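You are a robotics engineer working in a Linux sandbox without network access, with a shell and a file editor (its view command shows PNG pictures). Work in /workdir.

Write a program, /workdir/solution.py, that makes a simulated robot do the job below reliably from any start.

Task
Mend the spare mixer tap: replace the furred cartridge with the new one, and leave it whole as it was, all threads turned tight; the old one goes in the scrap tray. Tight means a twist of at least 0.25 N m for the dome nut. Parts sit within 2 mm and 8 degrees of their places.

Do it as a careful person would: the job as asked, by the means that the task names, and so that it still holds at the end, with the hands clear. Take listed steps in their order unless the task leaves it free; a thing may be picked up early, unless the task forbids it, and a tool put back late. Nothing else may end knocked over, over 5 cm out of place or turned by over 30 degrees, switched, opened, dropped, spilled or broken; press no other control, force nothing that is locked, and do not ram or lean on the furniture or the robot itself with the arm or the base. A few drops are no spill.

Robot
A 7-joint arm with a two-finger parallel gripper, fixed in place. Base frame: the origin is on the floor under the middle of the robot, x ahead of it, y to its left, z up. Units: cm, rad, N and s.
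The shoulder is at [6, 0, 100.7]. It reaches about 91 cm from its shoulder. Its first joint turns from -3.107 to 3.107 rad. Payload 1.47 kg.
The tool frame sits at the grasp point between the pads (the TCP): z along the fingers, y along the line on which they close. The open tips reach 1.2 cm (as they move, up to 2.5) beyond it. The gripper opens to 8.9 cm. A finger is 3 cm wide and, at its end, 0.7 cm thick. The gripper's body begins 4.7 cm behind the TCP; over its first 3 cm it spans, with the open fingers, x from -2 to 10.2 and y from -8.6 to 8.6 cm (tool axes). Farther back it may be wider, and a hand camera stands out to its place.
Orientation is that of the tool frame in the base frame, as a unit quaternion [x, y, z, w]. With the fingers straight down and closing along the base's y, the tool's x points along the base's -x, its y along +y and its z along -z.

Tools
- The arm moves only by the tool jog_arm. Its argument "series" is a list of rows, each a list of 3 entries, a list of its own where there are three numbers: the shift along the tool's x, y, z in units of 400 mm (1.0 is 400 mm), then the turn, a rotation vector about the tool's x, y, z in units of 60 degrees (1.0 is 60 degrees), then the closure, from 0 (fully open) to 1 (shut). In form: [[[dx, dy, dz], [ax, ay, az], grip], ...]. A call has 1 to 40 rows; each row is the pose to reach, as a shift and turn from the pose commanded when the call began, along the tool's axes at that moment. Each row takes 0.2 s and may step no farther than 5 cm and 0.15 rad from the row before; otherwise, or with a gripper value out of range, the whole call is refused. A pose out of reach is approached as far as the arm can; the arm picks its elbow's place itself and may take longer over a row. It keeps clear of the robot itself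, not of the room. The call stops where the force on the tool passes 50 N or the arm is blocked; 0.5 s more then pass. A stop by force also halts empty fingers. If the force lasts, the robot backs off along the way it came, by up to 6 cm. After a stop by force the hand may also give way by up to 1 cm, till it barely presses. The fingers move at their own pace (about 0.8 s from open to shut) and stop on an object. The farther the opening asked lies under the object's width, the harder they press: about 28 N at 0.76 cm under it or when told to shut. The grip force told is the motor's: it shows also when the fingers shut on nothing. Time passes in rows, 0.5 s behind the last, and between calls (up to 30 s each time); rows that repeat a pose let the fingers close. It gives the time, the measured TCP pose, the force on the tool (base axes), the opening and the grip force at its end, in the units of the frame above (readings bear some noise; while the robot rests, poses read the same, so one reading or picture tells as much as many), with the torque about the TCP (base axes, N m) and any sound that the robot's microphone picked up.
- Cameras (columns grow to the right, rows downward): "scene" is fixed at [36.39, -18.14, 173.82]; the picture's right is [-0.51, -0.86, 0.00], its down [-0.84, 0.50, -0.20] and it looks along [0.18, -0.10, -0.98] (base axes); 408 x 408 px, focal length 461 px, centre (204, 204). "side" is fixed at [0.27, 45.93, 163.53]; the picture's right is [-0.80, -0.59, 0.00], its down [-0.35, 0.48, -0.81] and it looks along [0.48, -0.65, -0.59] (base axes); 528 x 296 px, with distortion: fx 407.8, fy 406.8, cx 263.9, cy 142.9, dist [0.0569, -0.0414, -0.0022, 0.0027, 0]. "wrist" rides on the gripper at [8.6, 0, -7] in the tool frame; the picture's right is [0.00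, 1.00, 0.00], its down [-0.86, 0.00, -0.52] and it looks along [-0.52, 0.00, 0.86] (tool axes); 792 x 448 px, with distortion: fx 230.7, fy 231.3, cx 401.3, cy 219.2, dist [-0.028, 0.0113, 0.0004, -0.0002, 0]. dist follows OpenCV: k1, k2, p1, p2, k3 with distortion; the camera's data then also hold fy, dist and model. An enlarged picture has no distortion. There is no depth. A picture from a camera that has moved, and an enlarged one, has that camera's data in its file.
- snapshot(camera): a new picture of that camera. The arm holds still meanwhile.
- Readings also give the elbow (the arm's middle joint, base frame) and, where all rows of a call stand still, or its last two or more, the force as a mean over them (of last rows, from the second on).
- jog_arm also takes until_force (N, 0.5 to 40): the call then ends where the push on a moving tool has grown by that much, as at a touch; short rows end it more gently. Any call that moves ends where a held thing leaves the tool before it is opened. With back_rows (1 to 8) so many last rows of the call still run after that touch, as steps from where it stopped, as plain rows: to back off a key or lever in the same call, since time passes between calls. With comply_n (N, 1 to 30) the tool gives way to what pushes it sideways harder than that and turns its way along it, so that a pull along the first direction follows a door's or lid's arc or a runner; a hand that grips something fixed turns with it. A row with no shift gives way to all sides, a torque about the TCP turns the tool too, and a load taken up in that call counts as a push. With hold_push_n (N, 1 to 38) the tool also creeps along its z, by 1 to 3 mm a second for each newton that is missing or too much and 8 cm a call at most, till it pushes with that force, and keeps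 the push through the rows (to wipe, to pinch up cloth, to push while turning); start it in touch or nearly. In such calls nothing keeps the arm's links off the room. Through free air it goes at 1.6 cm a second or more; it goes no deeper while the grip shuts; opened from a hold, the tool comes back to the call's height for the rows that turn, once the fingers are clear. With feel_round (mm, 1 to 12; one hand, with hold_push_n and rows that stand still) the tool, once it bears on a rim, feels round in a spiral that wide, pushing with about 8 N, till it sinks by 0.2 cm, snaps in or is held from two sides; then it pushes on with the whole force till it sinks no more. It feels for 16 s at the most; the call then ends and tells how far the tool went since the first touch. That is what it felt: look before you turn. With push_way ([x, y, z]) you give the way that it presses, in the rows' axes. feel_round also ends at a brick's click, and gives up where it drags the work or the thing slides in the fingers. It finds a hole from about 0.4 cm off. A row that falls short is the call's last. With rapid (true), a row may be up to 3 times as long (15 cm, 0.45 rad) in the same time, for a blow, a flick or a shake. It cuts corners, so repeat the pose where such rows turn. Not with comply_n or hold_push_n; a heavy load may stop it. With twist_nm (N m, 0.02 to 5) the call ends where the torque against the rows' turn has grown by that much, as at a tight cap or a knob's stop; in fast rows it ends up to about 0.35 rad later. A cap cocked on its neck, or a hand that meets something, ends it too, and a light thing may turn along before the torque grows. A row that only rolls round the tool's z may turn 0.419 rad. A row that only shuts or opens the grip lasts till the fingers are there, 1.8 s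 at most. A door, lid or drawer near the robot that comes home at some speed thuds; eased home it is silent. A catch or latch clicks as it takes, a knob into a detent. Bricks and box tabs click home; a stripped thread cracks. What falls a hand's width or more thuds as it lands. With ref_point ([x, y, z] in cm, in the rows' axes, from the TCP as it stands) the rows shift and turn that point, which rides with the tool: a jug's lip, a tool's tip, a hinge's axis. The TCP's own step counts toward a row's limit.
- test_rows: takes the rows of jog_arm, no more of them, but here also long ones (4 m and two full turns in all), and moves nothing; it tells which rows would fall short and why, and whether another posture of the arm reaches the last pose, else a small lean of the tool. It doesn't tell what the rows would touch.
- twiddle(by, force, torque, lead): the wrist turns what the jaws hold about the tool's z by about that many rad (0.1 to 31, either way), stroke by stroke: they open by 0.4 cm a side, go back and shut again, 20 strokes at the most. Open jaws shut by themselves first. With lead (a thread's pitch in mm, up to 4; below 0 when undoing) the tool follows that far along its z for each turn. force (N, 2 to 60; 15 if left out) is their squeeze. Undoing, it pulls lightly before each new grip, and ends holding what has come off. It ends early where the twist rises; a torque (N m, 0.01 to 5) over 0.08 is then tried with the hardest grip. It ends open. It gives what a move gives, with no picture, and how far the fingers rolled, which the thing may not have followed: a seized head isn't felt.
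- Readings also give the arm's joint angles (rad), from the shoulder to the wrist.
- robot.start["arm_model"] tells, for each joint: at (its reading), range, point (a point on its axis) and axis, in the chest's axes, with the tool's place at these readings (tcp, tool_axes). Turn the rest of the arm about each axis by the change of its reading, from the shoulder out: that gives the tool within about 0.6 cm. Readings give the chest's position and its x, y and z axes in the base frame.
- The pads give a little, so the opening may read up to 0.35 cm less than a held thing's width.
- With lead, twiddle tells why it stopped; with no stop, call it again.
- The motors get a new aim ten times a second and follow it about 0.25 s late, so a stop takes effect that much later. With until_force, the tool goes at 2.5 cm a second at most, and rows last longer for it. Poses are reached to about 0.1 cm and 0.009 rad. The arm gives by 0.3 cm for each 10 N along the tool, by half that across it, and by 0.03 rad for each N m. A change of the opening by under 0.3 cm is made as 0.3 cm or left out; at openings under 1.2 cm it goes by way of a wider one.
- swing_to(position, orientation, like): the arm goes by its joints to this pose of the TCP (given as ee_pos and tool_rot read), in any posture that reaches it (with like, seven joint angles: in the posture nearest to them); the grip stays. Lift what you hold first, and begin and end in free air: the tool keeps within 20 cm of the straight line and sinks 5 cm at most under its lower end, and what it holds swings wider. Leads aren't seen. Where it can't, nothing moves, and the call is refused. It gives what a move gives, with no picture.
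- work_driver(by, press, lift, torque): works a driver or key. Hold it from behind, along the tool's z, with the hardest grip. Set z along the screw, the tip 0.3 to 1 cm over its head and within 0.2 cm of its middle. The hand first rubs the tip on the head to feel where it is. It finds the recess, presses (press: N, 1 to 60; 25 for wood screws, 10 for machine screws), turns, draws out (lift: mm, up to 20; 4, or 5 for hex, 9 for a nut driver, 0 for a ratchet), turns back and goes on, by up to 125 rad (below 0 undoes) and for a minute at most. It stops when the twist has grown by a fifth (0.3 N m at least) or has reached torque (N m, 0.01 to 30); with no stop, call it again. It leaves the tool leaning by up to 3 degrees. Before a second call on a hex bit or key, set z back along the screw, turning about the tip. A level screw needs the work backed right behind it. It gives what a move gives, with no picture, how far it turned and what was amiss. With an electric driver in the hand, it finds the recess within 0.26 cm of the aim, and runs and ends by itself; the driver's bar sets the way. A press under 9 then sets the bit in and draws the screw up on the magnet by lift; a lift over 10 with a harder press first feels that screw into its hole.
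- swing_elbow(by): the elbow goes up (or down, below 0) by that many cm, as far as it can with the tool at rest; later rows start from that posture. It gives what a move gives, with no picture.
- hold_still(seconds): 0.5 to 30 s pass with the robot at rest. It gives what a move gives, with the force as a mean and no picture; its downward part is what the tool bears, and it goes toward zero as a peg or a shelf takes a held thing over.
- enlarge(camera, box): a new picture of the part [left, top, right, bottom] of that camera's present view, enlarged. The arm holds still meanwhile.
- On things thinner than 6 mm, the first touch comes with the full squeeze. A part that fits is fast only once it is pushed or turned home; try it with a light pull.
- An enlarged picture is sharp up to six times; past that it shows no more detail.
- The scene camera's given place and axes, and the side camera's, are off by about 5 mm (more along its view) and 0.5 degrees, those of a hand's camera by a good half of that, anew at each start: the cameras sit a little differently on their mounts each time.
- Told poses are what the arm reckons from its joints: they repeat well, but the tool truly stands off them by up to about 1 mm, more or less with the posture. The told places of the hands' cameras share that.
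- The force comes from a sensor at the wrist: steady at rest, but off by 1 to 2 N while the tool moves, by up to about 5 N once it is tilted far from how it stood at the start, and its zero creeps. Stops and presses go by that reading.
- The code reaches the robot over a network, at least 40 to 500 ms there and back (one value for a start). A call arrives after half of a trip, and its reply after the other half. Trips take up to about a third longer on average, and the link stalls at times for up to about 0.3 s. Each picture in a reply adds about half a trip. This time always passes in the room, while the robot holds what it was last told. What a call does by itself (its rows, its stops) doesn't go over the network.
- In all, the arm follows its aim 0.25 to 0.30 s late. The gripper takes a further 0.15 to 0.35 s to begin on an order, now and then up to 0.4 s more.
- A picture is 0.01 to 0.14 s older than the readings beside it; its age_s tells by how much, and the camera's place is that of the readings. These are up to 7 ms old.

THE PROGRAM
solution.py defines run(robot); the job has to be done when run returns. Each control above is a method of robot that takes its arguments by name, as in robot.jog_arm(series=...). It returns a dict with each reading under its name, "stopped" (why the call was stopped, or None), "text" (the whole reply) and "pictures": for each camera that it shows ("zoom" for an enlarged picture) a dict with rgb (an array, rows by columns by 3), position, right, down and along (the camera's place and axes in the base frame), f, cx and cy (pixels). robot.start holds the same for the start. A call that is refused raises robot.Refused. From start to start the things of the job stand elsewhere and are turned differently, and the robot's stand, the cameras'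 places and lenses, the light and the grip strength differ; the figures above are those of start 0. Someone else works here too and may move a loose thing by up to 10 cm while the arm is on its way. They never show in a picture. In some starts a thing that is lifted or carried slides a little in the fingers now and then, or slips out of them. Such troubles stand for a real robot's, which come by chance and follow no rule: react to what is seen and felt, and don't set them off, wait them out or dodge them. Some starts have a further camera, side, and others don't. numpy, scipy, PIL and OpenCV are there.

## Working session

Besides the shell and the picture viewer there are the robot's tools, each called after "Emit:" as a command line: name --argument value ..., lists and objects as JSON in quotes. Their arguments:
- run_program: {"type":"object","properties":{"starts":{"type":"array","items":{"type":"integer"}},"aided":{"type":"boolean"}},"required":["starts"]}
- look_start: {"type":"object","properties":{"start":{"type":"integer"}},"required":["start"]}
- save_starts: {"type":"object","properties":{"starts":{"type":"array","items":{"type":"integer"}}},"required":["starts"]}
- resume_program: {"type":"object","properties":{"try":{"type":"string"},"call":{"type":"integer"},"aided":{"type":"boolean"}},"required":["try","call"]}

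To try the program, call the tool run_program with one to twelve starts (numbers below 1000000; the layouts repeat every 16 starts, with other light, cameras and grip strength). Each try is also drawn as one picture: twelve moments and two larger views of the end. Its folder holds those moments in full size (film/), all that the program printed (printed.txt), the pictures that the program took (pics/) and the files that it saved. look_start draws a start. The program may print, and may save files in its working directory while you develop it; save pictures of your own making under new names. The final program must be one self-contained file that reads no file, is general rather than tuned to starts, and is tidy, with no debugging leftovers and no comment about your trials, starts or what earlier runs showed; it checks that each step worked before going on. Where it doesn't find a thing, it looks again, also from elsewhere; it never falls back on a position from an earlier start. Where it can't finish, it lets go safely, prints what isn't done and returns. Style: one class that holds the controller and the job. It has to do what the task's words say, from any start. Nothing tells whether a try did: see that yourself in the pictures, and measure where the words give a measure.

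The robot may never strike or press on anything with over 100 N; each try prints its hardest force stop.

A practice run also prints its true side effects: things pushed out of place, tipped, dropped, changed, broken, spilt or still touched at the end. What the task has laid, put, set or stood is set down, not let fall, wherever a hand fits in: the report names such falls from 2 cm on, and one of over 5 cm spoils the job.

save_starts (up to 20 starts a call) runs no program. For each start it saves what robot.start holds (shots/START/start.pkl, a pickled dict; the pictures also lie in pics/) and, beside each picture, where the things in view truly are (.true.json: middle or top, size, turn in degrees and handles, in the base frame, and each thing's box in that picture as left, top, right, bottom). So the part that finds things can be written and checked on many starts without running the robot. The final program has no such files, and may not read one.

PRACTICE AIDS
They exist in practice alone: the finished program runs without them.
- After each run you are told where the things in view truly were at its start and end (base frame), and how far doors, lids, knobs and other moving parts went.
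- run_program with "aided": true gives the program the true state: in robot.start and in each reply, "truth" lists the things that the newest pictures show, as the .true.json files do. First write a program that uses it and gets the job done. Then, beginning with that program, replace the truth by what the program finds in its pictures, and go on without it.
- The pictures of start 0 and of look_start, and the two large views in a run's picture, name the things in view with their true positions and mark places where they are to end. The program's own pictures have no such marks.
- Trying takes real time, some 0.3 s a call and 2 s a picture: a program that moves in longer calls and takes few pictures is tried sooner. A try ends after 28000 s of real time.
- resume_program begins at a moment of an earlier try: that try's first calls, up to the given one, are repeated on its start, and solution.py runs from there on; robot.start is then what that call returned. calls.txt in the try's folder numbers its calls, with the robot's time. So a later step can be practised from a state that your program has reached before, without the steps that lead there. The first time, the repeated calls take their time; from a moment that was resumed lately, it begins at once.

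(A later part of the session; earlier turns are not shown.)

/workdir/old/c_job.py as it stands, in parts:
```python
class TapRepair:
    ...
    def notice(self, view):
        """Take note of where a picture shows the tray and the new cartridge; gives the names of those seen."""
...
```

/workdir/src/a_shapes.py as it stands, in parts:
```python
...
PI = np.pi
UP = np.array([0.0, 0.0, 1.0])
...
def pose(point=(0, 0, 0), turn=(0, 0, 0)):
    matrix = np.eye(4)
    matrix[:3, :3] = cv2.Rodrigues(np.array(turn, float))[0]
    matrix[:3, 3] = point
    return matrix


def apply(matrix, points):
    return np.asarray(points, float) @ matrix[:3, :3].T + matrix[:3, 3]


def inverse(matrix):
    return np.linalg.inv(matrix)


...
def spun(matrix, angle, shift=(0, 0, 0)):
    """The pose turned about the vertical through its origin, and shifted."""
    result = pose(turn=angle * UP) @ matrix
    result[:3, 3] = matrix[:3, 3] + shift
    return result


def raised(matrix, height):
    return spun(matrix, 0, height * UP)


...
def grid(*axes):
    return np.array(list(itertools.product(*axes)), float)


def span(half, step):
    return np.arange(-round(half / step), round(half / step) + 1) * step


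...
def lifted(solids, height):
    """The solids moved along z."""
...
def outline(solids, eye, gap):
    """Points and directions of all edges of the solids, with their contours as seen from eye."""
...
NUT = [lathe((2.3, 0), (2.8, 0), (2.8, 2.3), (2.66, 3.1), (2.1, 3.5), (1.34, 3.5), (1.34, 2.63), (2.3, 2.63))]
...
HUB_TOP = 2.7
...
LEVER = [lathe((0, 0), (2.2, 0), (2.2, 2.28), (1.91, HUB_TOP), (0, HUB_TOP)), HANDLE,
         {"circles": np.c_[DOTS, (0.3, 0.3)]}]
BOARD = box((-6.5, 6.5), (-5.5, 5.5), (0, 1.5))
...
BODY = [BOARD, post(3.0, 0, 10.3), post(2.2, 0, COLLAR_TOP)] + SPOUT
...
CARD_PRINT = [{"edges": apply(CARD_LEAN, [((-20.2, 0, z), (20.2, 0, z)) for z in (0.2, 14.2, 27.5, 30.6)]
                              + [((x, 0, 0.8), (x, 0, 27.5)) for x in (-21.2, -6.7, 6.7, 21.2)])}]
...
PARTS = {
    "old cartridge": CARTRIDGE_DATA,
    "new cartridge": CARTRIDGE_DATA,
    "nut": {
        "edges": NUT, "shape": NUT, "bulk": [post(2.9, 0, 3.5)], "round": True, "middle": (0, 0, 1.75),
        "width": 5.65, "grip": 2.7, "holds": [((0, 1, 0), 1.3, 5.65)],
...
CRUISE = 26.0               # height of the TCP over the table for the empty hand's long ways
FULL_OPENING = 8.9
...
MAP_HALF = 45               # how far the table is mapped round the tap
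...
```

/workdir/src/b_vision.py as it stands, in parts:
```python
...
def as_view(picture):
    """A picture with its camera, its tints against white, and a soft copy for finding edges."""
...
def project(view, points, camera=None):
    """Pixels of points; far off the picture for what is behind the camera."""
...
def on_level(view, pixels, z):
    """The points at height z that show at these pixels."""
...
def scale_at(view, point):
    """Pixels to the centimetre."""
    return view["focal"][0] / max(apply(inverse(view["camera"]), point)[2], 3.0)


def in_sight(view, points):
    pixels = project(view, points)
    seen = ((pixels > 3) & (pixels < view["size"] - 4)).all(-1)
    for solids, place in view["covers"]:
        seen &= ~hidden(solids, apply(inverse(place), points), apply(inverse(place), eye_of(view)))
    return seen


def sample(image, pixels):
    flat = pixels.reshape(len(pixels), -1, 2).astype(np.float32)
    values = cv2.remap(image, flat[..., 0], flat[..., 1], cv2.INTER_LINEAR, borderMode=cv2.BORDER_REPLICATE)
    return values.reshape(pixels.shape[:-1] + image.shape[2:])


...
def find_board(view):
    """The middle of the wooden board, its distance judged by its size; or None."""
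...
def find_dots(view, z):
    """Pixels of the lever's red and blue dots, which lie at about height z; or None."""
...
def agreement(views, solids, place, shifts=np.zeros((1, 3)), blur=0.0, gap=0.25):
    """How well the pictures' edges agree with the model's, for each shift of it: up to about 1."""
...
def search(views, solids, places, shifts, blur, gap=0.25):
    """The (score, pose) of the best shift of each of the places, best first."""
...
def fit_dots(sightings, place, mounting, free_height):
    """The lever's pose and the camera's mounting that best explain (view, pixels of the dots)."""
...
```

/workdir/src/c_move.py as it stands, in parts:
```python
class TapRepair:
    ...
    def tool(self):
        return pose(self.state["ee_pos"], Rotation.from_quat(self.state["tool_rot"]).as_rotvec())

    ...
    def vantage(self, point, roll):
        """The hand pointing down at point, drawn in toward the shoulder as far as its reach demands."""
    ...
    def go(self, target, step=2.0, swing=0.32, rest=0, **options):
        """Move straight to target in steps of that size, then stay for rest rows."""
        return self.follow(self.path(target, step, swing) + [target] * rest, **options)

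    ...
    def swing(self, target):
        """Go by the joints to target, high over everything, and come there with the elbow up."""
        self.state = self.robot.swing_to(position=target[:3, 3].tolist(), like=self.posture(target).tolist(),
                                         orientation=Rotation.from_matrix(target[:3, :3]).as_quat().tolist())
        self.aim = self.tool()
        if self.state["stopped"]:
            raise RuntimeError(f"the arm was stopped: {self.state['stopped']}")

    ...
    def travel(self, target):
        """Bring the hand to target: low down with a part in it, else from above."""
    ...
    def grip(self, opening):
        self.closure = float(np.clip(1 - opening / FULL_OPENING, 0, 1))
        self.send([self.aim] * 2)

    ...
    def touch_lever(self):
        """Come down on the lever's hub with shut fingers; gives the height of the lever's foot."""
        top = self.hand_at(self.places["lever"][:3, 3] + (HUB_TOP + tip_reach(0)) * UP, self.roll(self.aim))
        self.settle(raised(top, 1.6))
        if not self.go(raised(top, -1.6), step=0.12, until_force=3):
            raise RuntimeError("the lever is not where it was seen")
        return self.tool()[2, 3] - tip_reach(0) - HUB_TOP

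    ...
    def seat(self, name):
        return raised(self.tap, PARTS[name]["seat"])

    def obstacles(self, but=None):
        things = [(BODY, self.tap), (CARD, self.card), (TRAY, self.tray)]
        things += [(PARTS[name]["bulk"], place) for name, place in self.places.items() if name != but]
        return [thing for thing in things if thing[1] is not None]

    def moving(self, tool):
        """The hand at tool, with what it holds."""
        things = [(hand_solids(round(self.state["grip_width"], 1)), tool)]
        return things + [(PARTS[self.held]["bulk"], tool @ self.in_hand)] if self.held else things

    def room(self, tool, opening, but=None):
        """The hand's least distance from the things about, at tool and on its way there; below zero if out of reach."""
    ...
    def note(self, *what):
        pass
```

```bash
cd /workdir && cat old/c_job.py
```

```text
class TapRepair:
    """Moves the arm, keeps track of the parts and does the job. A step that fails raises RuntimeError."""

    def __init__(self, robot):
        self.robot = robot
        self.state = robot.start
        self.shoulder = np.add(robot.start["chest position"], robot.start["arm_model"]["point"][1])
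        self.aim = self.tool()          # the pose that the arm was last told
        self.closure = 0.0
        self.sounds = ""
        self.lens = as_view(robot.start["pictures"]["wrist"])
        self.camera_in_tool = inverse(self.tool()) @ self.lens["told"]
        self.mounting = np.eye(4)       # how the wrist camera truly sits against its told pose
        self.tap = self.card = self.tray = None
        self.bare = None                # map of the free table top round the tap
        self.places = {}                # last known pose of each part that is not in hand
        self.fitted = []                # the parts that sit in the tap, lowest first
        self.held = None
        self.in_hand = None             # the held part's pose in the tool frame

    # Moving

    def tool(self):
        return pose(self.state["ee_pos"], Rotation.from_quat(self.state["tool_rot"]).as_rotvec())

    def force(self):
        return np.array(self.state.get("mean force", self.state["ft_force"]))

    def bearing(self, point):
        return np.arctan2(point[1] - self.shoulder[1], point[0] - self.shoulder[0])

    def roll(self, tool):
        return (yaw_of(tool) - self.bearing(tool[:3, 3])) % (2 * PI)

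    def hand_at(self, point, roll):
        return pointing_down(point, self.bearing(point) + roll)

    def can_take(self, tool):
        """Whether the arm takes this pose with room to spare in its joints."""
        reach = np.hypot(*(tool[:2, 3] - 20 * tool[:2, 2] - self.shoulder[:2]))
        return ROLL_LIMITS[0] - 1e-3 < self.roll(tool) < ROLL_LIMITS[1] + 1e-3 and 22 < reach < 78

    def rows(self, poses):
        steps = [inverse(self.aim) @ each for each in poses]
        return [[(step[:3, 3] / 40).tolist(), (turn_of(step) * 3 / PI).tolist(), self.closure] for step in steps]

    def send(self, poses, **options):
        """One call of jog_arm; tells whether it was stopped."""
        self.state = self.robot.jog_arm(series=self.rows(poses), **options)
        self.sounds += str(self.state.get("heard", ""))
        stopped = bool(self.state["stopped"])
        self.aim = self.tool() if stopped or "hold_push_n" in options else poses[-1]
        if self.held and self.state["grip_width"] < PARTS[self.held]["width"] - 0.6:
            raise RuntimeError(f"the {self.held} slipped from the fingers")
        if stopped and not options:
            raise RuntimeError(f"the arm was stopped: {self.state['stopped']}")
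        return stopped

    def path(self, target, step, swing):
        """Poses on the straight way to target, rolling the way round that the last joint allows."""
        roll = self.roll(self.aim)
        roll += 2 * PI * round((PI - self.state["joint angles"][6] - roll) / (2 * PI))
        turn = self.roll(target) - roll + self.bearing(target[:3, 3]) - self.bearing(self.aim[:3, 3])
        lean = turn_of(inverse(spun(self.aim, turn)) @ target)
        shift = target[:3, 3] - self.aim[:3, 3]
        if np.hypot(*shift[:2]) > 0.3 or np.linalg.norm(lean) > 0.02 or target[2, 2] > -0.9998:
            swing = min(swing, 0.14)
        count = int(max(np.linalg.norm(shift) / step, (abs(turn) + np.linalg.norm(lean)) / swing)) + 1
        return [spun(self.aim, turn * t, shift * t) @ pose(turn=lean * t) for t in np.arange(1, count + 1) / count]

    def go(self, target, step=2.5, swing=0.32, rest=0, **options):
        """Move to target in steps of that size, then stay for rest rows; tells whether it was stopped."""
        poses = self.path(target, step, swing) + [target] * rest
        if any(self.send(poses[i:i + 40], **options) for i in range(0, len(poses), 40)):
            return True
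        miss = inverse(self.tool()) @ target
        if np.linalg.norm(miss[:3, 3]) > 2.0 or np.linalg.norm(turn_of(miss)) > 0.1:
            self.aim = self.tool()
            raise RuntimeError("the arm fell short of a pose")
        return False

    def settle(self, target):
        """Move to target in free air and take out what the arm misses it by."""
        for _ in range(3):
            self.go(target, step=1.5, rest=1)
            miss = inverse(self.tool()) @ target
            self.aim = self.tool()
            if np.linalg.norm(miss[:3, 3]) < 0.04 and np.linalg.norm(turn_of(miss)) < 0.005:
                break

    def travel(self, target):
        """Rise to where nothing is in the way, and go to over target."""
        height = self.tap[2, 3] + TRAVEL_HEIGHT - (1.7 if self.held else 0)
        if self.aim[2, 3] < height - 0.3:
            self.go(raised(self.aim, height - self.aim[2, 3]))
        self.go(raised(target, max(height - target[2, 3], 0)), rest=1)

    def grip(self, opening):
        self.closure = float(np.clip(1 - opening / FULL_OPENING, 0, 1))
        self.send([self.aim] * 2)

    def close_on(self, name):
        """Shut the fingers on a part that lies between them."""
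        self.grip(0)
        if abs(self.state["grip_width"] - PARTS[name]["width"]) > 0.4:
            self.grip(PARTS[name]["width"] + 2)
            raise RuntimeError(f"the fingers missed the {name}")
        self.held, self.in_hand = name, inverse(self.tool()) @ self.places[name]

    def release(self, extra=1.8):
        name, self.held = self.held, None
        self.places[name] = self.tool() @ self.in_hand
        self.grip(PARTS[name]["width"] + extra)

    def touch_lever(self, force):
        """Come down on the lever's hub with shut fingers; gives the height of the lever's foot."""
        lever = self.places["lever"]
        top = self.hand_at(lever[:3, 3] + (HUB_TOP + tip_reach(0)) * UP, self.roll(self.aim))
        self.settle(raised(top, 1.6))
        if not self.go(raised(top, -1.6), step=0.12, until_force=force):
            raise RuntimeError("the lever is not where it was seen")
        return self.tool()[2, 3] - tip_reach(0) - HUB_TOP

    # Knowing the room

    def seat(self, name):
        return raised(self.tap, PARTS[name]["seat"])

    def obstacles(self, but=None):
        things = [(BODY, self.tap), (CARD, self.card), (TRAY, self.tray)]
        things += [(PARTS[name]["bulk"], place) for name, place in self.places.items() if name not in (but, self.held)]
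        return [thing for thing in things if thing[1] is not None]

    def room(self, tool, opening, but=None):
        """The hand's least distance from the things about, at tool and on the way down to it."""
        points = apply(tool, skin(hand_solids(opening)))
        return clearance(np.vstack([points + height * UP for height in (0, 2, 5)]), self.obstacles(but))

    def look(self, point=None, half=4.0, of=None):
        """A wrist picture, or an enlarged one that takes in half centimetres round point."""
        if point is None:
            picture = self.robot.snapshot(camera="wrist")["pictures"]["wrist"]
        else:
            self.lens["camera"] = self.tool() @ self.camera_in_tool @ self.mounting
            size = self.lens["size"]
            radius = np.minimum(max(half * scale_at(self.lens, point), 37) * size / size[1], size / 2)
            middle = np.clip(project(self.lens, point), radius, size - radius)
            corners = np.r_[middle - radius, middle + radius].round().astype(int).tolist()
            picture = self.robot.enlarge(camera="wrist", box=corners)["pictures"]["zoom"]
        view = as_view(picture)
        view["camera"] = view["told"] @ self.mounting
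        view["covers"] = [(hand_solids(self.state["grip_width"]) [:5], self.tool())]
        if self.held and self.held != of:
            view["covers"].append((PARTS[self.held]["bulk"], self.tool() @ self.in_hand))
        if of and self.tap is not None and of != self.held and of not in self.fitted:
            view["covers"] += self.obstacles(but=of)
        return view

    def find_tap(self):
        """Find the tap's board, in the first pictures or by looking about, and go over it."""
        pictures = self.robot.start["pictures"]
        guesses = [find_board(as_view(pictures[name])) for name in ("scene", "wrist", "side") if name in pictures]
        height = max(self.aim[2, 3], self.shoulder[2] + 8)
        guesses += [self.shoulder + (50 * np.cos(a), 50 * np.sin(a), 0) for a in (0, -0.8, 0.8, -1.6, 1.6)]
        self.go(raised(self.aim, height - self.aim[2, 3]))
        for guess in (guess for guess in guesses if guess is not None):
            out = guess[:2] - self.shoulder[:2]
            over = self.shoulder[:2] + out * np.clip(np.linalg.norm(out) - 6, 35, 58) / np.linalg.norm(out)
            self.go(self.hand_at((*over, height), PI / 4 if self.roll(self.aim) < PI else 7 * PI / 4), step=3.5, rest=1)
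            board = find_board(self.look())
            if board is not None:
                self.state = self.robot.swing_elbow(by=20)
                self.aim = self.tool()
                return board - 1.5 * UP
        raise RuntimeError("the tap was not found")

    def survey(self):
        """Measure the tap, the camera's mounting and what stands about."""
        hub = self.find_tap() + (PARTS["lever"]["seat"] + HUB_TOP) * UP
        rolls = np.array([1, 3, 5, 7]) * PI / 4
        rolls = rolls if self.roll(self.aim) < PI else rolls[::-1]
        wide, sightings = [], []

        def sight(half):
            view = self.look(hub, half)
            dots = find_dots(view, hub[2])
            if dots is not None:
                sightings.append((view, dots))

        for roll in rolls:
            self.go(self.hand_at(hub + 13 * UP, roll), rest=2)
            wide.append(self.look())
            sight(6.0)
        if len(sightings) < 2:
            raise RuntimeError("the lever was not seen on the tap")
        red, blue = on_level(*sightings[0], hub[2])
        lever = pose(hub - HUB_TOP * UP, np.arctan2(*(blue - red)[1::-1]) * UP - PI / 2 * UP)
        self.places["lever"] = lever = fit_dots(sightings, lever, self.mounting, free_height=True)[0]
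        self.grip(0)
        lever[2, 3] = self.touch_lever(3)
        hub = lever[:3, 3] + HUB_TOP * UP
        self.go(raised(self.aim, 2))
        self.grip(FULL_OPENING)
        for roll in rolls[::-1]:
            self.go(self.hand_at(hub + 3.5 * UP, roll), rest=2)
            sight(4.5)
        lever, self.mounting = fit_dots(sightings, lever, self.mounting, free_height=False)
        views = wide + [view for view, _ in sightings]
        for view in views:
            view["camera"] = view["told"] @ self.mounting
        whole = [BOARD] + lifted(NUT, PARTS["nut"]["seat"]) + lifted(LEVER, PARTS["lever"]["seat"])
        slack = [0.1, 0.1, 1e-3, 1e-4, 1e-4, 0.05] + [0.1] * 3 + [0.004] * 3
        self.tap = fit(views, whole, raised(lever, -PARTS["lever"]["seat"]), slack, gap=0.2)
        self.mounting = inverse(views[0]["told"]) @ views[0]["camera"]
        self.note("tap", agreement(views, whole, self.tap), self.tap, self.mounting)
        self.fitted = ["old cartridge", "nut", "lever"]
        self.places = {name: self.seat(name) for name in self.fitted}
        for view in wide:
            view["covers"] += self.obstacles()
        self.find_card(wide)
        self.map_table(wide)
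        for view in wide:
            self.notice(view)

    def note(self, *what):
        pass

    def find_card(self, views):
        """The instruction card, which leans back behind the tap."""
        behind = self.tap @ pose((0, 18, 0))
        shifts = grid(span(22, 1), span(16, 1), (0,)) @ self.tap[:3, :3].T
        score, card = search(views, CARD_PRINT, [spun(behind, a) for a in span(0.75, 0.05)], shifts, 0.5, gap=2.0)[0]
        self.note("card", score, card)
        if score > 0.15:
            self.card = fit(views, CARD_PRINT, card, [1, 1, 1e-3, 1e-4, 1e-4, 0.05], reach=1.0, gap=1.0)
            self.note("card", agreement(views, CARD_PRINT, self.card, gap=1.0), self.card)

    def map_table(self, views):
        """Mark the centimetre squares round the tap where bare table top shows."""
        points = apply(self.tap, grid(span(40, 1), span(40, 1), (0,)))
        bare = np.zeros(len(points), bool)
        for view in views:
            red, blue, light = (sample(view[key], project(view, points)) for key in ("red", "blue", "light"))
            bare |= in_sight(view, points) & (np.hypot(red, blue) < 0.16) & (light > 0.55)
        self.bare = bare.reshape(81, 81)
        self.note("bare", self.bare)

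    def notice(self, view):
        """Take note of where a picture shows the tray and the new cartridge; gives the names of those seen."""
        seen, table = [], self.tap[2, 3]
        for pixels in blobs(view, "red", 300, bridge=5):
            middle, long, short, direction = rectangle(on_level(view, pixels, table + 2.2))
            if abs(long - 12) < 1.2 and abs(short - 9.6) < 1.2:
                self.tray = pose(middle - 2.2 * UP, direction * UP)
                seen.append("tray")
                break
        for pixels in blobs(view, "blue", 20, bridge=3) if "new cartridge" not in self.fitted + [self.held] else ():
            point = on_level(view, pixels.mean(0), table + 2.4)[0]
            on_card = self.card is not None and hidden(CARD, apply(inverse(self.card), [point]),
                                                       apply(inverse(self.card), eye_of(view)))[0]
            area = len(pixels) / scale_at(view, point) ** 2
            if not on_card and 2.5 < area < 25 and np.linalg.norm(point - self.tap[:3, 3]) < 50:
                self.places["new cartridge"] = pose(point - 2.4 * UP)
                seen.append("new cartridge")
                break
        self.note("notice", seen, self.tray, self.places.get("new cartridge"))
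        return seen

    def look_for(self, what, near):
        """Look from over near, then from round the tap, till the tray or the new cartridge shows."""
        spots = [] if near is None else [near[:3, 3]]
        spots += list(apply(self.tap, [(0, -8, 0), (-18, -8, 0), (18, -8, 0)]))
        for point in spots:
            for roll in sorted((PI / 2, 3 * PI / 2), key=lambda roll: abs(roll - self.roll(self.aim))):
                self.travel(self.hand_at(point, roll))
                if what in self.notice(self.look()):
                    return
        raise RuntimeError(f"the {what} was not found")

    def measure(self, name, within):
        """Fit a part that stands upright within some centimetres of its known place; tells whether it is there."""
        solids, place = PARTS[name]["edges"], self.places[name]
        view = self.look(place[:3, 3] + 2.8 * UP, 3.8 + within, of=name)
        shifts = grid(span(within, 0.1), span(within, 0.1), (0,))
        place = search([view], solids, [spun(place, a) for a in span(0.08, 0.08)], shifts, 0.06)[0][1]
        place = fit([view], solids, place, [0.2, 0.2, 0.05, 1e-3, 1e-3, 0.1])
        score = agreement([view], solids, place)[0]
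        self.note("measure", name, score, place, view)
        if score > 0.25:
            self.places[name] = place
        return score > 0.25

    def check_hold(self):
        """See how the held part sits in the fingers."""
        solids, tool = PARTS[self.held]["edges"], self.tool()
        place = tool @ self.in_hand
        view = self.look(place[:3, 3] + (3.4 if "cartridge" in self.held else 1.8) * UP, 4.2, of=self.held)
        pads = tool @ pose((0, 0, 1.6))
        places = [pads @ pose(turn=(0, a, 0)) @ inverse(pads) @ place for a in span(0.3, 0.06)]
        shifts = grid(span(0.8, 0.08), span(0.08, 0.08), span(1.0, 0.08)) @ tool[:3, :3].T
        fits = [fit([view], solids, guess, [0.2, 0.05, 0.2, 0.01, 0.08, 0.05], frame=pads)
                for guess in (place, search([view], solids, places, shifts, 0.05)[0][1])]
        scores = [agreement([view], solids, each)[0] for each in fits]
        place = fits[int(scores[1] > scores[0] + 0.02)]
        self.note("hold", self.held, scores, place, view, inverse(self.in_hand) @ inverse(tool) @ place)
        if max(scores) < 0.2:
            raise RuntimeError(f"the {self.held} does not sit well in the fingers")
        self.in_hand = inverse(tool) @ place

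    def study_cartridge(self):
        """Find the new cartridge's exact place, and the side that its lug is on."""
        name = "new cartridge"
        self.look_for(name, self.places.get(name))
        place, views = self.places[name], []
        self.grip(5.5)
        height = next((h for h in (11, 14.5, 18) if min(
            self.room(self.hand_at(place[:3, 3] + h * UP, roll), 5.5, name) for roll in np.arange(12) * PI / 6) > 1.5),
            TRAVEL_HEIGHT)
        rolls = np.array([1, 3, 5, 7]) * PI / 4
        rolls = rolls if self.roll(self.aim) < PI else rolls[::-1]
        self.travel(self.hand_at(place[:3, 3], rolls[0]))
        for roll in rolls:
            self.go(self.hand_at(place[:3, 3] + height * UP, roll), rest=2)
            views.append(self.look(place[:3, 3] + 3.4 * UP, 5.0, of=name))
            if len(views) == 1:
                place = search(views, CARTRIDGE[:1], [place], grid(span(2, 0.1), span(2, 0.1), (0,)), 0.08)[0][1]
            place = fit(views, CARTRIDGE[:1], place, [0.2, 0.2, 0.02, 1e-3, 1e-3, 1e-3])
            turns = [spun(place, a) for a in np.arange(24) * PI / 48]
            place = search(views, [STEM], turns, np.zeros((1, 3)), 0.02, gap=0.06)[0][1]
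            place = fit(views, CARTRIDGE[:2], place, [0.1, 0.1, 0.02, 1e-3, 1e-3, 0.1], reach=0.1)
            score = agreement(views, CARTRIDGE[:2], place)[0]
            if score < 0.25:
                raise RuntimeError("the new cartridge does not stand where it was seen")
            beside = [dict(view, covers=view["covers"] + [(CARTRIDGE[:1], place)]) for view in views]
            lugs = search(beside, [LUG], [spun(place, k * PI / 2) for k in range(4)], np.zeros((1, 3)), 0.02, gap=0.04)
            self.note("study", score, [round(s, 2) for s, _ in lugs], lugs[0][1], views[-1])
            if len(views) > 1 and lugs[0][0] > 0.2 and lugs[0][0] > lugs[1][0] + 0.15:
                self.places[name] = fit(views, CARTRIDGE, lugs[0][1], [0.1, 0.1, 0.02, 1e-3, 1e-3, 0.05], reach=0.1)
                return
        raise RuntimeError("the new cartridge's lug was not seen")

    # Handling parts

    def choose_hold(self, name):
        """The pose of the hand in the part's frame that serves best where the part now is, and at the tap."""
        part, place = PARTS[name], self.places[name]
        opening, options = part["width"] + 1.8, []
        for heading in (PI, 0) if name == "lever" else np.arange(24) * PI / 12:
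            hold = pointing_down(part["grip"] * UP, heading)
            tool = place @ hold
            keyed = name in ("lever", "new cartridge")
            if self.can_take(tool) and (not keyed or self.can_take(self.seat(name) @ hold)):
                liking = {"lever": -np.cos(heading), "new cartridge": np.sin(heading)}.get(
                    name, -abs(self.roll(tool) - self.roll(self.aim)) / PI)
                room = 2.0 if name in self.fitted else self.room(tool, opening, name)
                options.append((min(room, 2.0) + 0.3 * liking, room, hold))
        if not options or max(room for _, room, _ in options) < 0.1:
            raise RuntimeError(f"there is no room for the hand at the {name}")
        self.note("choose", name, max(options, key=lambda option: option[0])[:2])
        return max(options, key=lambda option: option[0])[2]

    def take(self, name, hold):
        """Grip a part where it stands or sits, after a last look at a loose one."""
        self.travel(self.places[name] @ hold)
        self.grip(PARTS[name]["width"] + 1.8)
        over = 5.0 if "cartridge" in name else 4.2
        if name not in self.fitted:
            self.go(raised(self.places[name] @ hold, over), rest=2)
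            if not self.measure(name, 1.2):
                raise RuntimeError(f"the {name} is not where it was")
        tool = pointing_down((self.places[name] @ hold)[:3, 3], yaw_of(self.places[name] @ hold))
        self.settle(raised(tool, over))
        if self.go(tool, step=0.45, until_force=5):
            raise RuntimeError(f"the fingers struck something at the {name}")
        self.settle(tool)
        self.close_on(name)

    def parking_places(self, name):
        """Free places on the table for the held part, the best first."""
        part, options = PARTS[name], []
        body = skin(part["bulk"], 1.0)
        margin = cv2.distanceTransform(self.bare.astype(np.uint8), cv2.DIST_L2, 5)
        for x, y, turn in grid(span(26, 2), span(20, 2), span(PI, PI / 2)[1:] if name == "lever" else (0,)):
            spot = pose((x, y, 0), turn * UP)
            cells = np.clip(apply(spot, body)[:, :2].round().astype(int) + 40, 0, 80)
            free = margin[cells[:, 0], cells[:, 1]].min()
            if free > 1.5:
                options.append((np.hypot(x, y) + 2 * abs(turn) - 1.5 * min(free, 4), self.tap @ spot))
        for _, place in sorted(options, key=lambda option: option[0]):
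            turns = (0,) if name == "lever" else [
                self.bearing(place[:3, 3]) + roll - yaw_of(place @ inverse(self.in_hand))
                for roll in sorted(np.arange(1, 8) * PI / 4, key=lambda roll: abs(roll - self.roll(self.aim)))]
            apart = clearance(apply(place, body), self.obstacles())
            cartridge = self.places.get("new cartridge") if "new cartridge" not in self.fitted + [name] else None
            if apart < 2.5 or (cartridge is not None and clearance(apply(place, body), [([post(6.5, -1, 9)], cartridge)]) < 0):
                continue
            for turn in turns:
                tool = spun(place, turn) @ inverse(self.in_hand)
                if self.can_take(tool) and self.room(tool, part["width"] + 1.8) > 2.0:
                    yield spun(place, turn)
                    break

    def set_down(self, place):
        """Lower the held part till it stands at place, and let go; tells whether it got there."""
        self.travel(place @ inverse(self.in_hand))
        self.go(raised(place @ inverse(self.in_hand), 2.5), rest=1)
        self.check_hold()
        tool = place @ inverse(self.in_hand)
        touched = self.go(raised(tool, -0.8), step=0.25, until_force=3)
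        self.note("set_down", touched, self.tool()[2, 3] - tool[2, 3])
        if not touched or self.tool()[2, 3] > tool[2, 3] + 0.6:
            return False
        name = self.held
        self.release()
        self.places[name] = spun(pose((*self.places[name][:2, 3], place[2, 3])), yaw_of(self.places[name]))
        self.go(raised(self.aim, 5.0), rest=1)
        return True

    def park(self):
        """Set the held part down on the table."""
        name = self.held
        self.travel(self.aim)
        self.notice(self.look())
        tried = []
        for place in self.parking_places(name):
            if all(np.linalg.norm(place[:3, 3] - other) > 7 for other in tried) and len(tried) < 3:
                self.note("park", inverse(self.tap) @ place)
                if self.set_down(place):
                    return
                tried.append(place[:3, 3])
        raise RuntimeError(f"there is no place for the {name}")

    def offer(self, place, over):
        """Bring the held part to over place, true to it; gives the hand's pose for the part at place."""
        self.travel(place @ inverse(self.in_hand))
        for _ in range(3):
            tool = place @ inverse(self.in_hand)
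            self.settle(raised(tool, over))
            self.check_hold()
            miss = inverse(tool) @ place @ inverse(self.in_hand)
            if np.linalg.norm(miss[:3, 3]) < 0.3 and np.linalg.norm(turn_of(miss)) < 0.05:
                break
        tool = place @ inverse(self.in_hand)
        self.settle(raised(tool, over - 0.5))
        return tool

    def slide_home(self, tool, force=6.0):
        """Lower the hand to tool, yielding sideways to what guides the part; gives the height that is left."""
        zero, left = self.force(), np.inf
        for _ in range(6):
            self.go(raised(tool, -0.1), step=0.25, until_force=force)
            before, left = left, self.tool()[2, 3] - tool[2, 3]
            self.note("slide", left, self.force() - zero)
            if left < 0.1 or left > before - 0.04:
                break
            self.go(raised(self.aim, -force * GIVE), rest=2)
            side = (self.force() - zero) * (1, 1, 0)
            self.note("bear", self.tool()[2, 3] - tool[2, 3], self.force() - zero)
            tool = spun(tool, 0, self.aim[:3, 3] * (1, 1, 0) - tool[:3, 3] * (1, 1, 0) + side * GIVE / 2)
        return self.tool()[2, 3] - tool[2, 3]

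    # The steps of the job

    def remove_lever(self):
        self.take("lever", self.choose_hold("lever"))
        self.go(raised(self.aim, 3.0), step=0.15)
        self.check_hold()
        self.fitted.remove("lever")
        self.park()

    def remove_nut(self):
        nut = self.places["nut"]
        start = self.hand_at(nut[:3, 3] + PARTS["nut"]["grip"] * UP, ROLL_LIMITS[0])
        self.take("nut", inverse(nut) @ start)
        stroke = ROLL_LIMITS[1] - ROLL_LIMITS[0]
        for _ in range(8):
            self.go(spun(raised(start, 0.05), stroke, LEAD * stroke * UP), swing=0.25)
            if not self.go(raised(self.aim, 1.2), step=0.2, until_force=6):
                self.go(raised(self.aim, 4.5))
                self.check_hold()
                self.fitted.remove("nut")
                self.park()
                return
            self.release(1.4)
            self.places["nut"] = raised(self.seat("nut"), min(self.places["nut"][2, 3] - self.seat("nut")[2, 3], THREAD))
            start[2, 3] = self.places["nut"][2, 3] + PARTS["nut"]["grip"]
            self.settle(start)
            self.close_on("nut")
        raise RuntimeError("the nut does not come off")

    def scrap_cartridge(self):
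        name = "old cartridge"
        self.look_for("tray", self.tray)
        self.take(name, pointing_down(PARTS[name]["grip"] * UP, PI))
        self.go(raised(self.aim, 3.6), step=0.3)
        self.check_hold()
        self.fitted.remove(name)
        self.look_for("tray", self.tray)
        place = pose(self.tray[:3, 3] + TRAY_FLOOR * UP, yaw_of(self.tool() @ self.in_hand) * UP)
        if not self.set_down(place):
            raise RuntimeError("the old cartridge found no footing in the tray")
        self.measure(name, 0.8)

    def fit_cartridge(self):
        name = "new cartridge"
        self.study_cartridge()
        self.take(name, self.choose_hold(name))
        tool = self.offer(self.seat(name), 4.2)
        if self.slide_home(tool) > 0.15:
            raise RuntimeError("the new cartridge does not go home")
        self.release(1.4)
        self.fitted.append(name)
        self.go(raised(self.aim, 4.0), rest=1)
        self.measure(name, 0.3)

    def fit_nut(self):
        self.take("nut", self.choose_hold("nut"))
        seat = self.seat("nut")
        start = self.hand_at(seat[:3, 3], ROLL_LIMITS[1])
        place = spun(seat, yaw_of(start) - yaw_of(seat @ inverse(self.in_hand)), THREAD * UP)
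        tool = self.offer(place, 6.3)
        if self.slide_home(tool) > 0.2:
            raise RuntimeError("the nut does not sit on its thread")
        self.fitted.append("nut")
        zero = self.state["ft_torque"][2]
        for _ in range(8):
            angle = self.roll(self.aim) - ROLL_LIMITS[0]
            stopped = self.go(spun(self.aim, -angle, -(LEAD * angle + 0.04) * UP), swing=0.2, twist_nm=0.18)
            for _ in range(25 if stopped else 0):
                self.go(spun(self.aim, -0.02), rest=1)
                if self.state["ft_torque"][2] - zero > TIGHT:
                    self.release(1.4)
                    self.go(raised(self.aim, 6.0), rest=1)
                    self.measure("nut", 0.2)
                    return
            self.release(1.4)
            foot = np.clip(self.places["nut"][2, 3] - seat[2, 3], 0, THREAD)
            self.settle(raised(start, foot + PARTS["nut"]["grip"]))
            self.places["nut"] = raised(seat, foot)
            self.close_on("nut")
        raise RuntimeError("the nut does not come tight")

    def fit_lever(self):
        self.take("lever", self.choose_hold("lever"))
        seat = self.seat("lever")
        tool = self.offer(seat, 2.9)
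        if self.slide_home(tool) > 0.5:
            raise RuntimeError("the lever does not go on the stem")
        self.release()
        self.fitted.append("lever")
        self.places["lever"] = seat
        self.go(raised(self.aim, 4.5))
        self.grip(0)
        self.sounds = ""
        self.note("touch", self.touch_lever(3) - seat[2, 3])
        zero = self.force()[2]
        for _ in range(14):
            self.go(raised(self.aim, -0.12), rest=1)
            if "click" in self.sounds or self.force()[2] - zero > 43:
                break
        self.note("touch", self.touch_lever(3) - seat[2, 3], self.sounds)
        self.travel(self.aim)

    def run(self):
        self.survey()
        self.remove_lever()
        self.remove_nut()
        self.scrap_cartridge()
        self.fit_cartridge()
        self.fit_nut()
        self.fit_lever()


def run(robot):
    TapRepair(robot).run()
```

```bash
cd /workdir && ls runs runs/007_start0 | head -60; grep '^\*' runs/007_start0/printed.txt | cut -c1-220 | head -70
```

```text
runs:
002_start0
003_start0
004_start0
005_start0
006_start0
007_start0
008_start1
008_start2
008_start3
008_start4
008_start5
008_start6
009_start0
010_start5

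runs/007_start0:
bare.png
calls.txt
film
film.png
log.pkl
pics
printed.txt
solution.py
v044_hold.jpg
v049_hold.jpg
v088_hold.jpg
v094_hold.jpg
v112_hold.jpg
v118_hold.jpg
v122_measure.jpg
v129_study.jpg
v131_study.jpg
v133_study.jpg
v138_measure.jpg
v152_hold.jpg
v159_measure.jpg
v164_measure.jpg
v178_hold.jpg
v206_measure.jpg
v211_measure.jpg
v225_hold.jpg
* 31 tap [0.56] <[68.52, -23.42, 74.02] yaw -90.7 tilt 0.0> <[0.16, -0.16, 0.07] yaw 0.7 tilt 0.6>
* 31 card 0.54 <[77.46, -28.53, 74.02] yaw -96.4 tilt 0.0>
* 31 card [0.62] <[77.63, -28.71, 74.02] yaw -94.8 tilt 0.0>
* 31 notice [new cartridge] None <[52.97, -15.73, 74.02] yaw -0.0 tilt 0.0>
* 31 notice [new cartridge] None <[53.34, -15.34, 74.02] yaw -0.0 tilt 0.0>
* 31 notice [tray new cartridge] <[58.43, -44.94, 74.02] yaw 89.5 tilt 0.0> <[53.59, -14.86, 74.02] yaw -0.0 tilt 0.0>
* 31 notice [tray new cartridge] <[58.29, -44.81, 74.02] yaw 89.7 tilt 0.0> <[53.41, -14.8, 74.02] yaw -0.0 tilt 0.0>
* 31 choose lever [2.3 2.0]
* 44 hold lever [0.59 0.59] <[68.61, -23.47, 91.2] yaw -90.8 tilt 0.1> <[-0.03, 0.01, 0.03] yaw -0.1 tilt 0.1> ERR [-0.04, 0.03, -0.0] yaw -0.8 truetilt 0
* 46 notice [new cartridge] <[58.29, -44.81, 74.02] yaw 89.7 tilt 0.0> <[53.12, -15.43, 74.02] yaw -0.0 tilt 0.0>
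* 46 park <[2.0, -14.0, 0.0] yaw 0.0 tilt 0.0>
* 49 hold lever [0.54 0.54] <[54.58, -25.22, 76.46] yaw -90.9 tilt 0.2> <[0.02, 0.03, -0.01] yaw -0.1 tilt 0.2> ERR [0.03, 0.08, 0.05] yaw -0.9 truetilt 0
* 50 set_down True 0.03
* 88 hold nut [0.53 0.53] <[68.59, -23.32, 90.65] yaw -148.0 tilt 0.6> <[0.01, -0.07, 0.06] yaw 0.0 tilt 0.4> ERR [0.0, 0.06, -0.0] yaw 171.0 truetilt 0
* 91 notice [] <[58.29, -44.81, 74.02] yaw 89.7 tilt 0.0> <[53.12, -15.43, 74.02] yaw -0.0 tilt 0.0>
* 91 park <[-12.0, 0.0, 0.0] yaw -108.6 tilt 0.0>
* 94 hold nut [0.51 0.51] <[68.61, -11.29, 76.62] yaw 161.0 tilt 0.2> <[0.02, -0.05, -0.0] yaw 0.1 tilt 0.2> ERR [0.01, 0.11, 0.07] yaw 172.0 truetilt 0
* 95 set_down True 0.01
* 100 notice [tray] <[58.58, -45.47, 74.02] yaw 89.4 tilt 0.0> <[53.12, -15.43, 74.02] yaw -0.0 tilt 0.0>
* 112 hold old cartridge [0.5 0.52] <[68.59, -23.41, 86.6] yaw -90.2 tilt 0.2> <[0.0, 0.03, -0.01] yaw 0.4 tilt 0.2> ERR [0.04, 0.1, 0.0] yaw -0.2 truetilt 0
* 115 notice [tray new cartridge] <[58.54, -45.4, 74.02] yaw 89.5 tilt 0.0> <[52.76, -15.64, 74.02] yaw -0.0 tilt 0.0>
* 118 hold old cartridge [0.49 0.49] <[58.45, -45.4, 77.04] yaw -130.5 tilt 0.2> <[-0.03, -0.02, -0.0] yaw -0.1 tilt 0.1> ERR [0.04, 0.11, 0.04] yaw -0.5 truetilt 0
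* 119 set_down True -0.01
* 122 measure old cartridge 0.53 <[58.47, -45.45, 74.37] yaw -130.5 tilt 0.0> ERR [0.06, 0.05, -0.03] yaw -0.5 truetilt 0
* 125 notice [new cartridge] <[58.54, -45.4, 74.02] yaw 89.5 tilt 0.0> <[52.2, -15.93, 74.02] yaw -0.0 tilt 0.0>
* 129 study 0.6 [0.09 0.07 0.0 0.0] <[52.46, -14.96, 73.99] yaw -15.9 tilt 0.0> ERR [-0.08, -0.21, -0.01] yaw -179.9 truetilt 0
* 131 study 0.57 [0.1 0.06 0.0 -0.09] <[52.46, -14.95, 74.02] yaw -15.2 tilt 0.0> ERR [-0.08, -0.2, 0.02] yaw -179.2 truetilt 0
* 133 study 0.59 [0.38 0.09 0.06 -0.0] <[52.46, -14.94, 74.02] yaw 164.4 tilt 0.0> ERR [-0.0, 0.1, 0.02] yaw 0.4 truetilt 0
* 133 choose new cartridge [2.29 5.79]
* 138 measure new cartridge 0.63 <[52.46, -14.94, 74.01] yaw 163.9 tilt 0.0> ERR [-0.0, 0.1, 0.01] yaw -0.1 truetilt 0
* 152 hold new cartridge [0.55 0.55] <[68.57, -23.5, 87.11] yaw -91.2 tilt 0.8> <[-0.02, 0.05, -0.01] yaw -0.6 tilt 0.8> ERR [0.06, 0.11, 0.01] yaw -1.2 truetilt 0
* 156 slide -0.01 [2.2, -1.2, 0.7]
* 159 measure new cartridge 0.49 <[68.49, -23.42, 83.03] yaw -90.7 tilt 0.1> ERR [0.04, 0.09, 0.03] yaw -0.7 truetilt 0
* 159 choose nut [1.62 2.48]
* 164 measure nut 0.57 <[68.66, -11.35, 74.02] yaw 160.9 tilt 0.1> ERR [0.06, 0.05, -0.03] yaw 171.9 truetilt 0
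* 178 hold nut [0.52 0.52] <[68.59, -23.39, 91.19] yaw -139.0 tilt 0.2> <[-0.08, -0.0, 0.03] yaw -0.1 tilt 0.3> ERR [-0.01, 0.1, 0.04] yaw 171.0 truetilt 0
* 182 slide 0.05 [-2.4, 1.2, 3.0]
* 206 measure nut 0.5 <[68.53, -23.44, 84.41] yaw 92.7 tilt 0.2> ERR [0.03, 0.06, 0.06] yaw 43.7 truetilt 0
* 206 choose lever [2.3 3.11]
* 211 measure lever 0.59 <[54.59, -25.2, 74.01] yaw -90.4 tilt 0.0> ERR [-0.04, 0.1, 0.01] yaw -0.4 truetilt 0
* 225 hold lever [0.59 0.59] <[68.63, -23.42, 90.98] yaw -91.3 tilt 0.5> <[-0.0, 0.04, -0.01] yaw -0.4 tilt 0.2> ERR [-0.04, 0.07, 0.07] yaw -0.3 truetilt 0
* 229 slide 0.12 [-1.6, 0.9, 3.9]
* 230 bear 0.12 [-2.47, 1.15, 6.05]
* 231 slide 0.12 [0.4, 0.1, 3.8]
* 238 touch 0.08
* 254 touch -0.0 snap
```

View /workdir/start0/pics/000_scene.png

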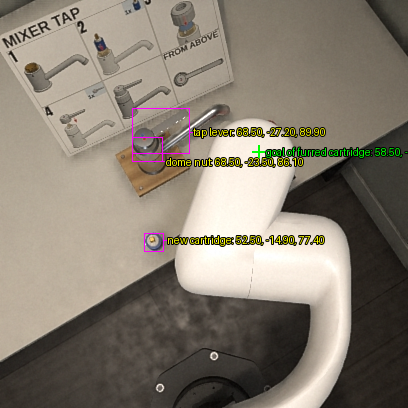

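```bash
cd /workdir && python3 - <<'EOF'
import re
s=open('src/c_move.py').read()
print(s[-120:])
EOF
cat > src/d_see.py <<'EOF'
    # Looking

    def look(self, point=None, half=4.0, of=None):
        """A wrist picture, or an enlarged one that takes in half centimetres round point."""
        if point is None:
            picture = self.robot.snapshot(camera="wrist")["pictures"]["wrist"]
        else:
            self.lens["camera"] = self.tool() @ self.camera_in_tool @ self.mounting
            size = self.lens["size"]
            radius = np.minimum(max(half * scale_at(self.lens, point), 37) * size / size[1], size / 2)
            middle = np.clip(project(self.lens, point), radius, size - radius)
            corners = np.r_[middle - radius, middle + radius].round().astype(int).tolist()
            picture = self.robot.enlarge(camera="wrist", box=corners)["pictures"]["zoom"]
        view = as_view(picture)
        view["camera"] = view["told"] @ self.mounting
        (hand, tool), *held = self.moving(self.tool())
        view["covers"] = [(hand[:5], tool)] + (held if of != self.held else [])
        if of and of != self.held and of not in self.fitted:
            view["covers"] += self.obstacles(but=of)
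        return view

    def rolls(self):
        """Four ways for the camera to face, the nearest first."""
        return np.array([1, 3, 5, 7] if self.roll(self.aim) < PI else [7, 5, 3, 1]) * PI / 4

    def round_trip(self, point, half, name):
        """Take the camera round a part at point, as low as there is room; gives a view from each side."""
        self.grip(6.0)
        for roll in self.rolls():
            tools = [self.vantage(point + height * UP, roll) for height in (8, 11.5, 15, 19, 23)
                     if height == 8 or point[2] + height <= self.tap[2, 3] + CRUISE]
            self.travel(next((tool for tool in tools if self.room(tool, 6.0, name) > 1.5), tools[-1]))
            yield self.look(point, half, of=name)

    def find_tap(self):
        """The foot of the tap's board, from the first pictures or by looking about."""
        pictures = self.robot.start["pictures"]
        guesses = [find_board(as_view(pictures[name])) for name in ("wrist", "scene", "side") if name in pictures]
        guesses += [self.shoulder + (55 * np.cos(a), 55 * np.sin(a), 0) for a in (0, -0.8, 0.8, -1.6, 1.6)]
        height = max(self.aim[2, 3], self.shoulder[2] + 8)
        for guess in (guess for guess in guesses if guess is not None):
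            self.swing(self.vantage((*guess[:2], height), self.rolls()[0]))
            board = find_board(self.look())
            if board is not None:
                return board - 1.5 * UP
        raise LookupError("the tap was not found")

    def survey(self):
        """Measure the tap, the camera's mounting and what stands about."""
        hub = self.find_tap() + (PARTS["lever"]["seat"] + HUB_TOP) * UP
        wide, sightings = [], []

        def sight(height, roll, half):
            self.go(self.vantage(hub + height * UP, roll), rest=2)
            view = self.look(hub, half)
            dots = find_dots(view, hub[2])
            if dots is not None:
                sightings.append((view, dots))

        for roll in self.rolls():
            sight(13, roll, 6.0)
            wide.append(self.look())
        if len(sightings) < 2:
            raise LookupError("the lever was not seen on the tap")
        red, blue = on_level(*sightings[0], hub[2])
        lever = pose(hub - HUB_TOP * UP, np.arctan2(*(blue - red)[1::-1]) * UP - PI / 2 * UP)
        lever = fit_dots(sightings, lever, self.mounting, free_height=True)[0]
        self.grip(0)
        lever[2, 3] = self.touch_lever(lever)
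        hub = lever[:3, 3] + HUB_TOP * UP
        self.go(raised(self.aim, 2))
        self.grip(FULL_OPENING)
        for roll in self.rolls():
            sight(3.5, roll, 4.5)
        lever, self.mounting = fit_dots(sightings, lever, self.mounting, free_height=False)
        views = wide + [view for view, _ in sightings]
        for view in views:
            view["camera"] = view["told"] @ self.mounting
        whole = [BOARD] + lifted(NUT, PARTS["nut"]["seat"]) + lifted(LEVER, PARTS["lever"]["seat"])
        slack = [0.1, 0.1, 1e-3, 1e-4, 1e-4, 0.05] + [0.1] * 3 + [0.004] * 3
        tap = fit(views, whole, raised(lever, -PARTS["lever"]["seat"]), slack, gap=0.2)
        self.note("tap", agreement(views, whole, tap), tap)
        if agreement(views, whole, tap)[0] < LIKELY:
            raise RuntimeError("the tap was not made out")
        self.tap, self.mounting = tap, inverse(views[0]["told"]) @ views[0]["camera"]
        self.fitted = ["old cartridge", "nut", "lever"]
        self.places = {name: self.seat(name) for name in self.fitted}
        for view in wide:
            self.notice(view)
            view["covers"] += [(BODY, tap)] + [(PARTS[name]["bulk"], self.seat(name)) for name in self.fitted]
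        self.find_card(wide)
        self.map_table(wide)

    def find_card(self, views):
        """The instruction card, which leans back behind the tap."""
        behind = self.tap @ pose((0, 18, 0))
        shifts = grid(span(22, 1), span(16, 1), (0,)) @ self.tap[:3, :3].T
        score, card = search(views, CARD_PRINT, [spun(behind, a) for a in span(0.75, 0.05)], shifts, 0.5, gap=2.0)[0]
        if score > 0.15:
            self.card = fit(views, CARD_PRINT, card, [1, 1, 1e-3, 1e-4, 1e-4, 0.05], reach=1.0, gap=1.0)
        self.note("card", score, self.card)

    def map_points(self, height):
        return apply(self.tap, grid(span(MAP_HALF, 1), span(MAP_HALF, 1), (height,)))

    def map_table(self, views):
        """Find where bare table top shows, and from that the table's outline."""
        points = self.map_points(0)
        bare = np.zeros(len(points), bool)
        for view in views:
            red, blue, light = (sample(view[key], project(view, points)) for key in ("red", "blue", "light"))
            bare |= in_sight(view, points) & (np.hypot(red, blue) < 0.16) & (light > 0.55)
        bare = bare.reshape(2 * MAP_HALF + 1, -1).astype(np.uint8)
        labels = cv2.connectedComponents(cv2.morphologyEx(bare, cv2.MORPH_OPEN, np.ones((3, 3), np.uint8)))[1]
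        top = cv2.findNonZero((labels == np.bincount(labels[labels > 0]).argmax()).astype(np.uint8))
        table = cv2.fillConvexPoly(np.zeros_like(bare), cv2.convexHull(top), 1)
        self.free, self.inland = (cv2.distanceTransform(mask, cv2.DIST_L2, 5) for mask in (bare, table))
        self.note("bare", bare, table)
EOF
python3 mont.py /tmp/m.png 3 0.6 0 runs/007_start0/v112_hold.jpg runs/007_start0/v122_measure.jpg runs/007_start0/v133_study.jpg runs/007_start0/v164_measure.jpg runs/007_start0/v211_measure.jpg runs/007_start0/v159_measure.jpg; cat mont.py
```

```text
"middle"])
        if name in self.fitted[-1:]:
            self.fitted.pop()

    def note(self, *what):
        pass


import sys,cv2,numpy as np
# usage: mont.py out cols scale flip files...
out,cols,sc,flip=sys.argv[1],int(sys.argv[2]),float(sys.argv[3]),int(sys.argv[4])
ims=[]
for f in sys.argv[5:]:
    i=cv2.imread(f)
    if flip&1: i=i[::-1,::-1].copy()
    if flip&2: w=i.shape[1]; i=i[:,w//2-224:w//2+224].copy()
    i=cv2.resize(i,None,fx=sc,fy=sc,interpolation=cv2.INTER_AREA if sc<1 else cv2.INTER_CUBIC)
    cv2.putText(i,'/'.join(f.split('/')[-2:])[:-4],(3,12),0,0.4,(0,255,255),1); ims.append(i)
H=max(i.shape[0] for i in ims);W=max(i.shape[1] for i in ims)
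rows=-(-len(ims)//cols); m=np.zeros((rows*H,cols*W,3),np.uint8)
for k,i in enumerate(ims): m[k//cols*H:k//cols*H+i.shape[0],k%cols*W:k%cols*W+i.shape[1]]=i
cv2.imwrite(out,m)
```

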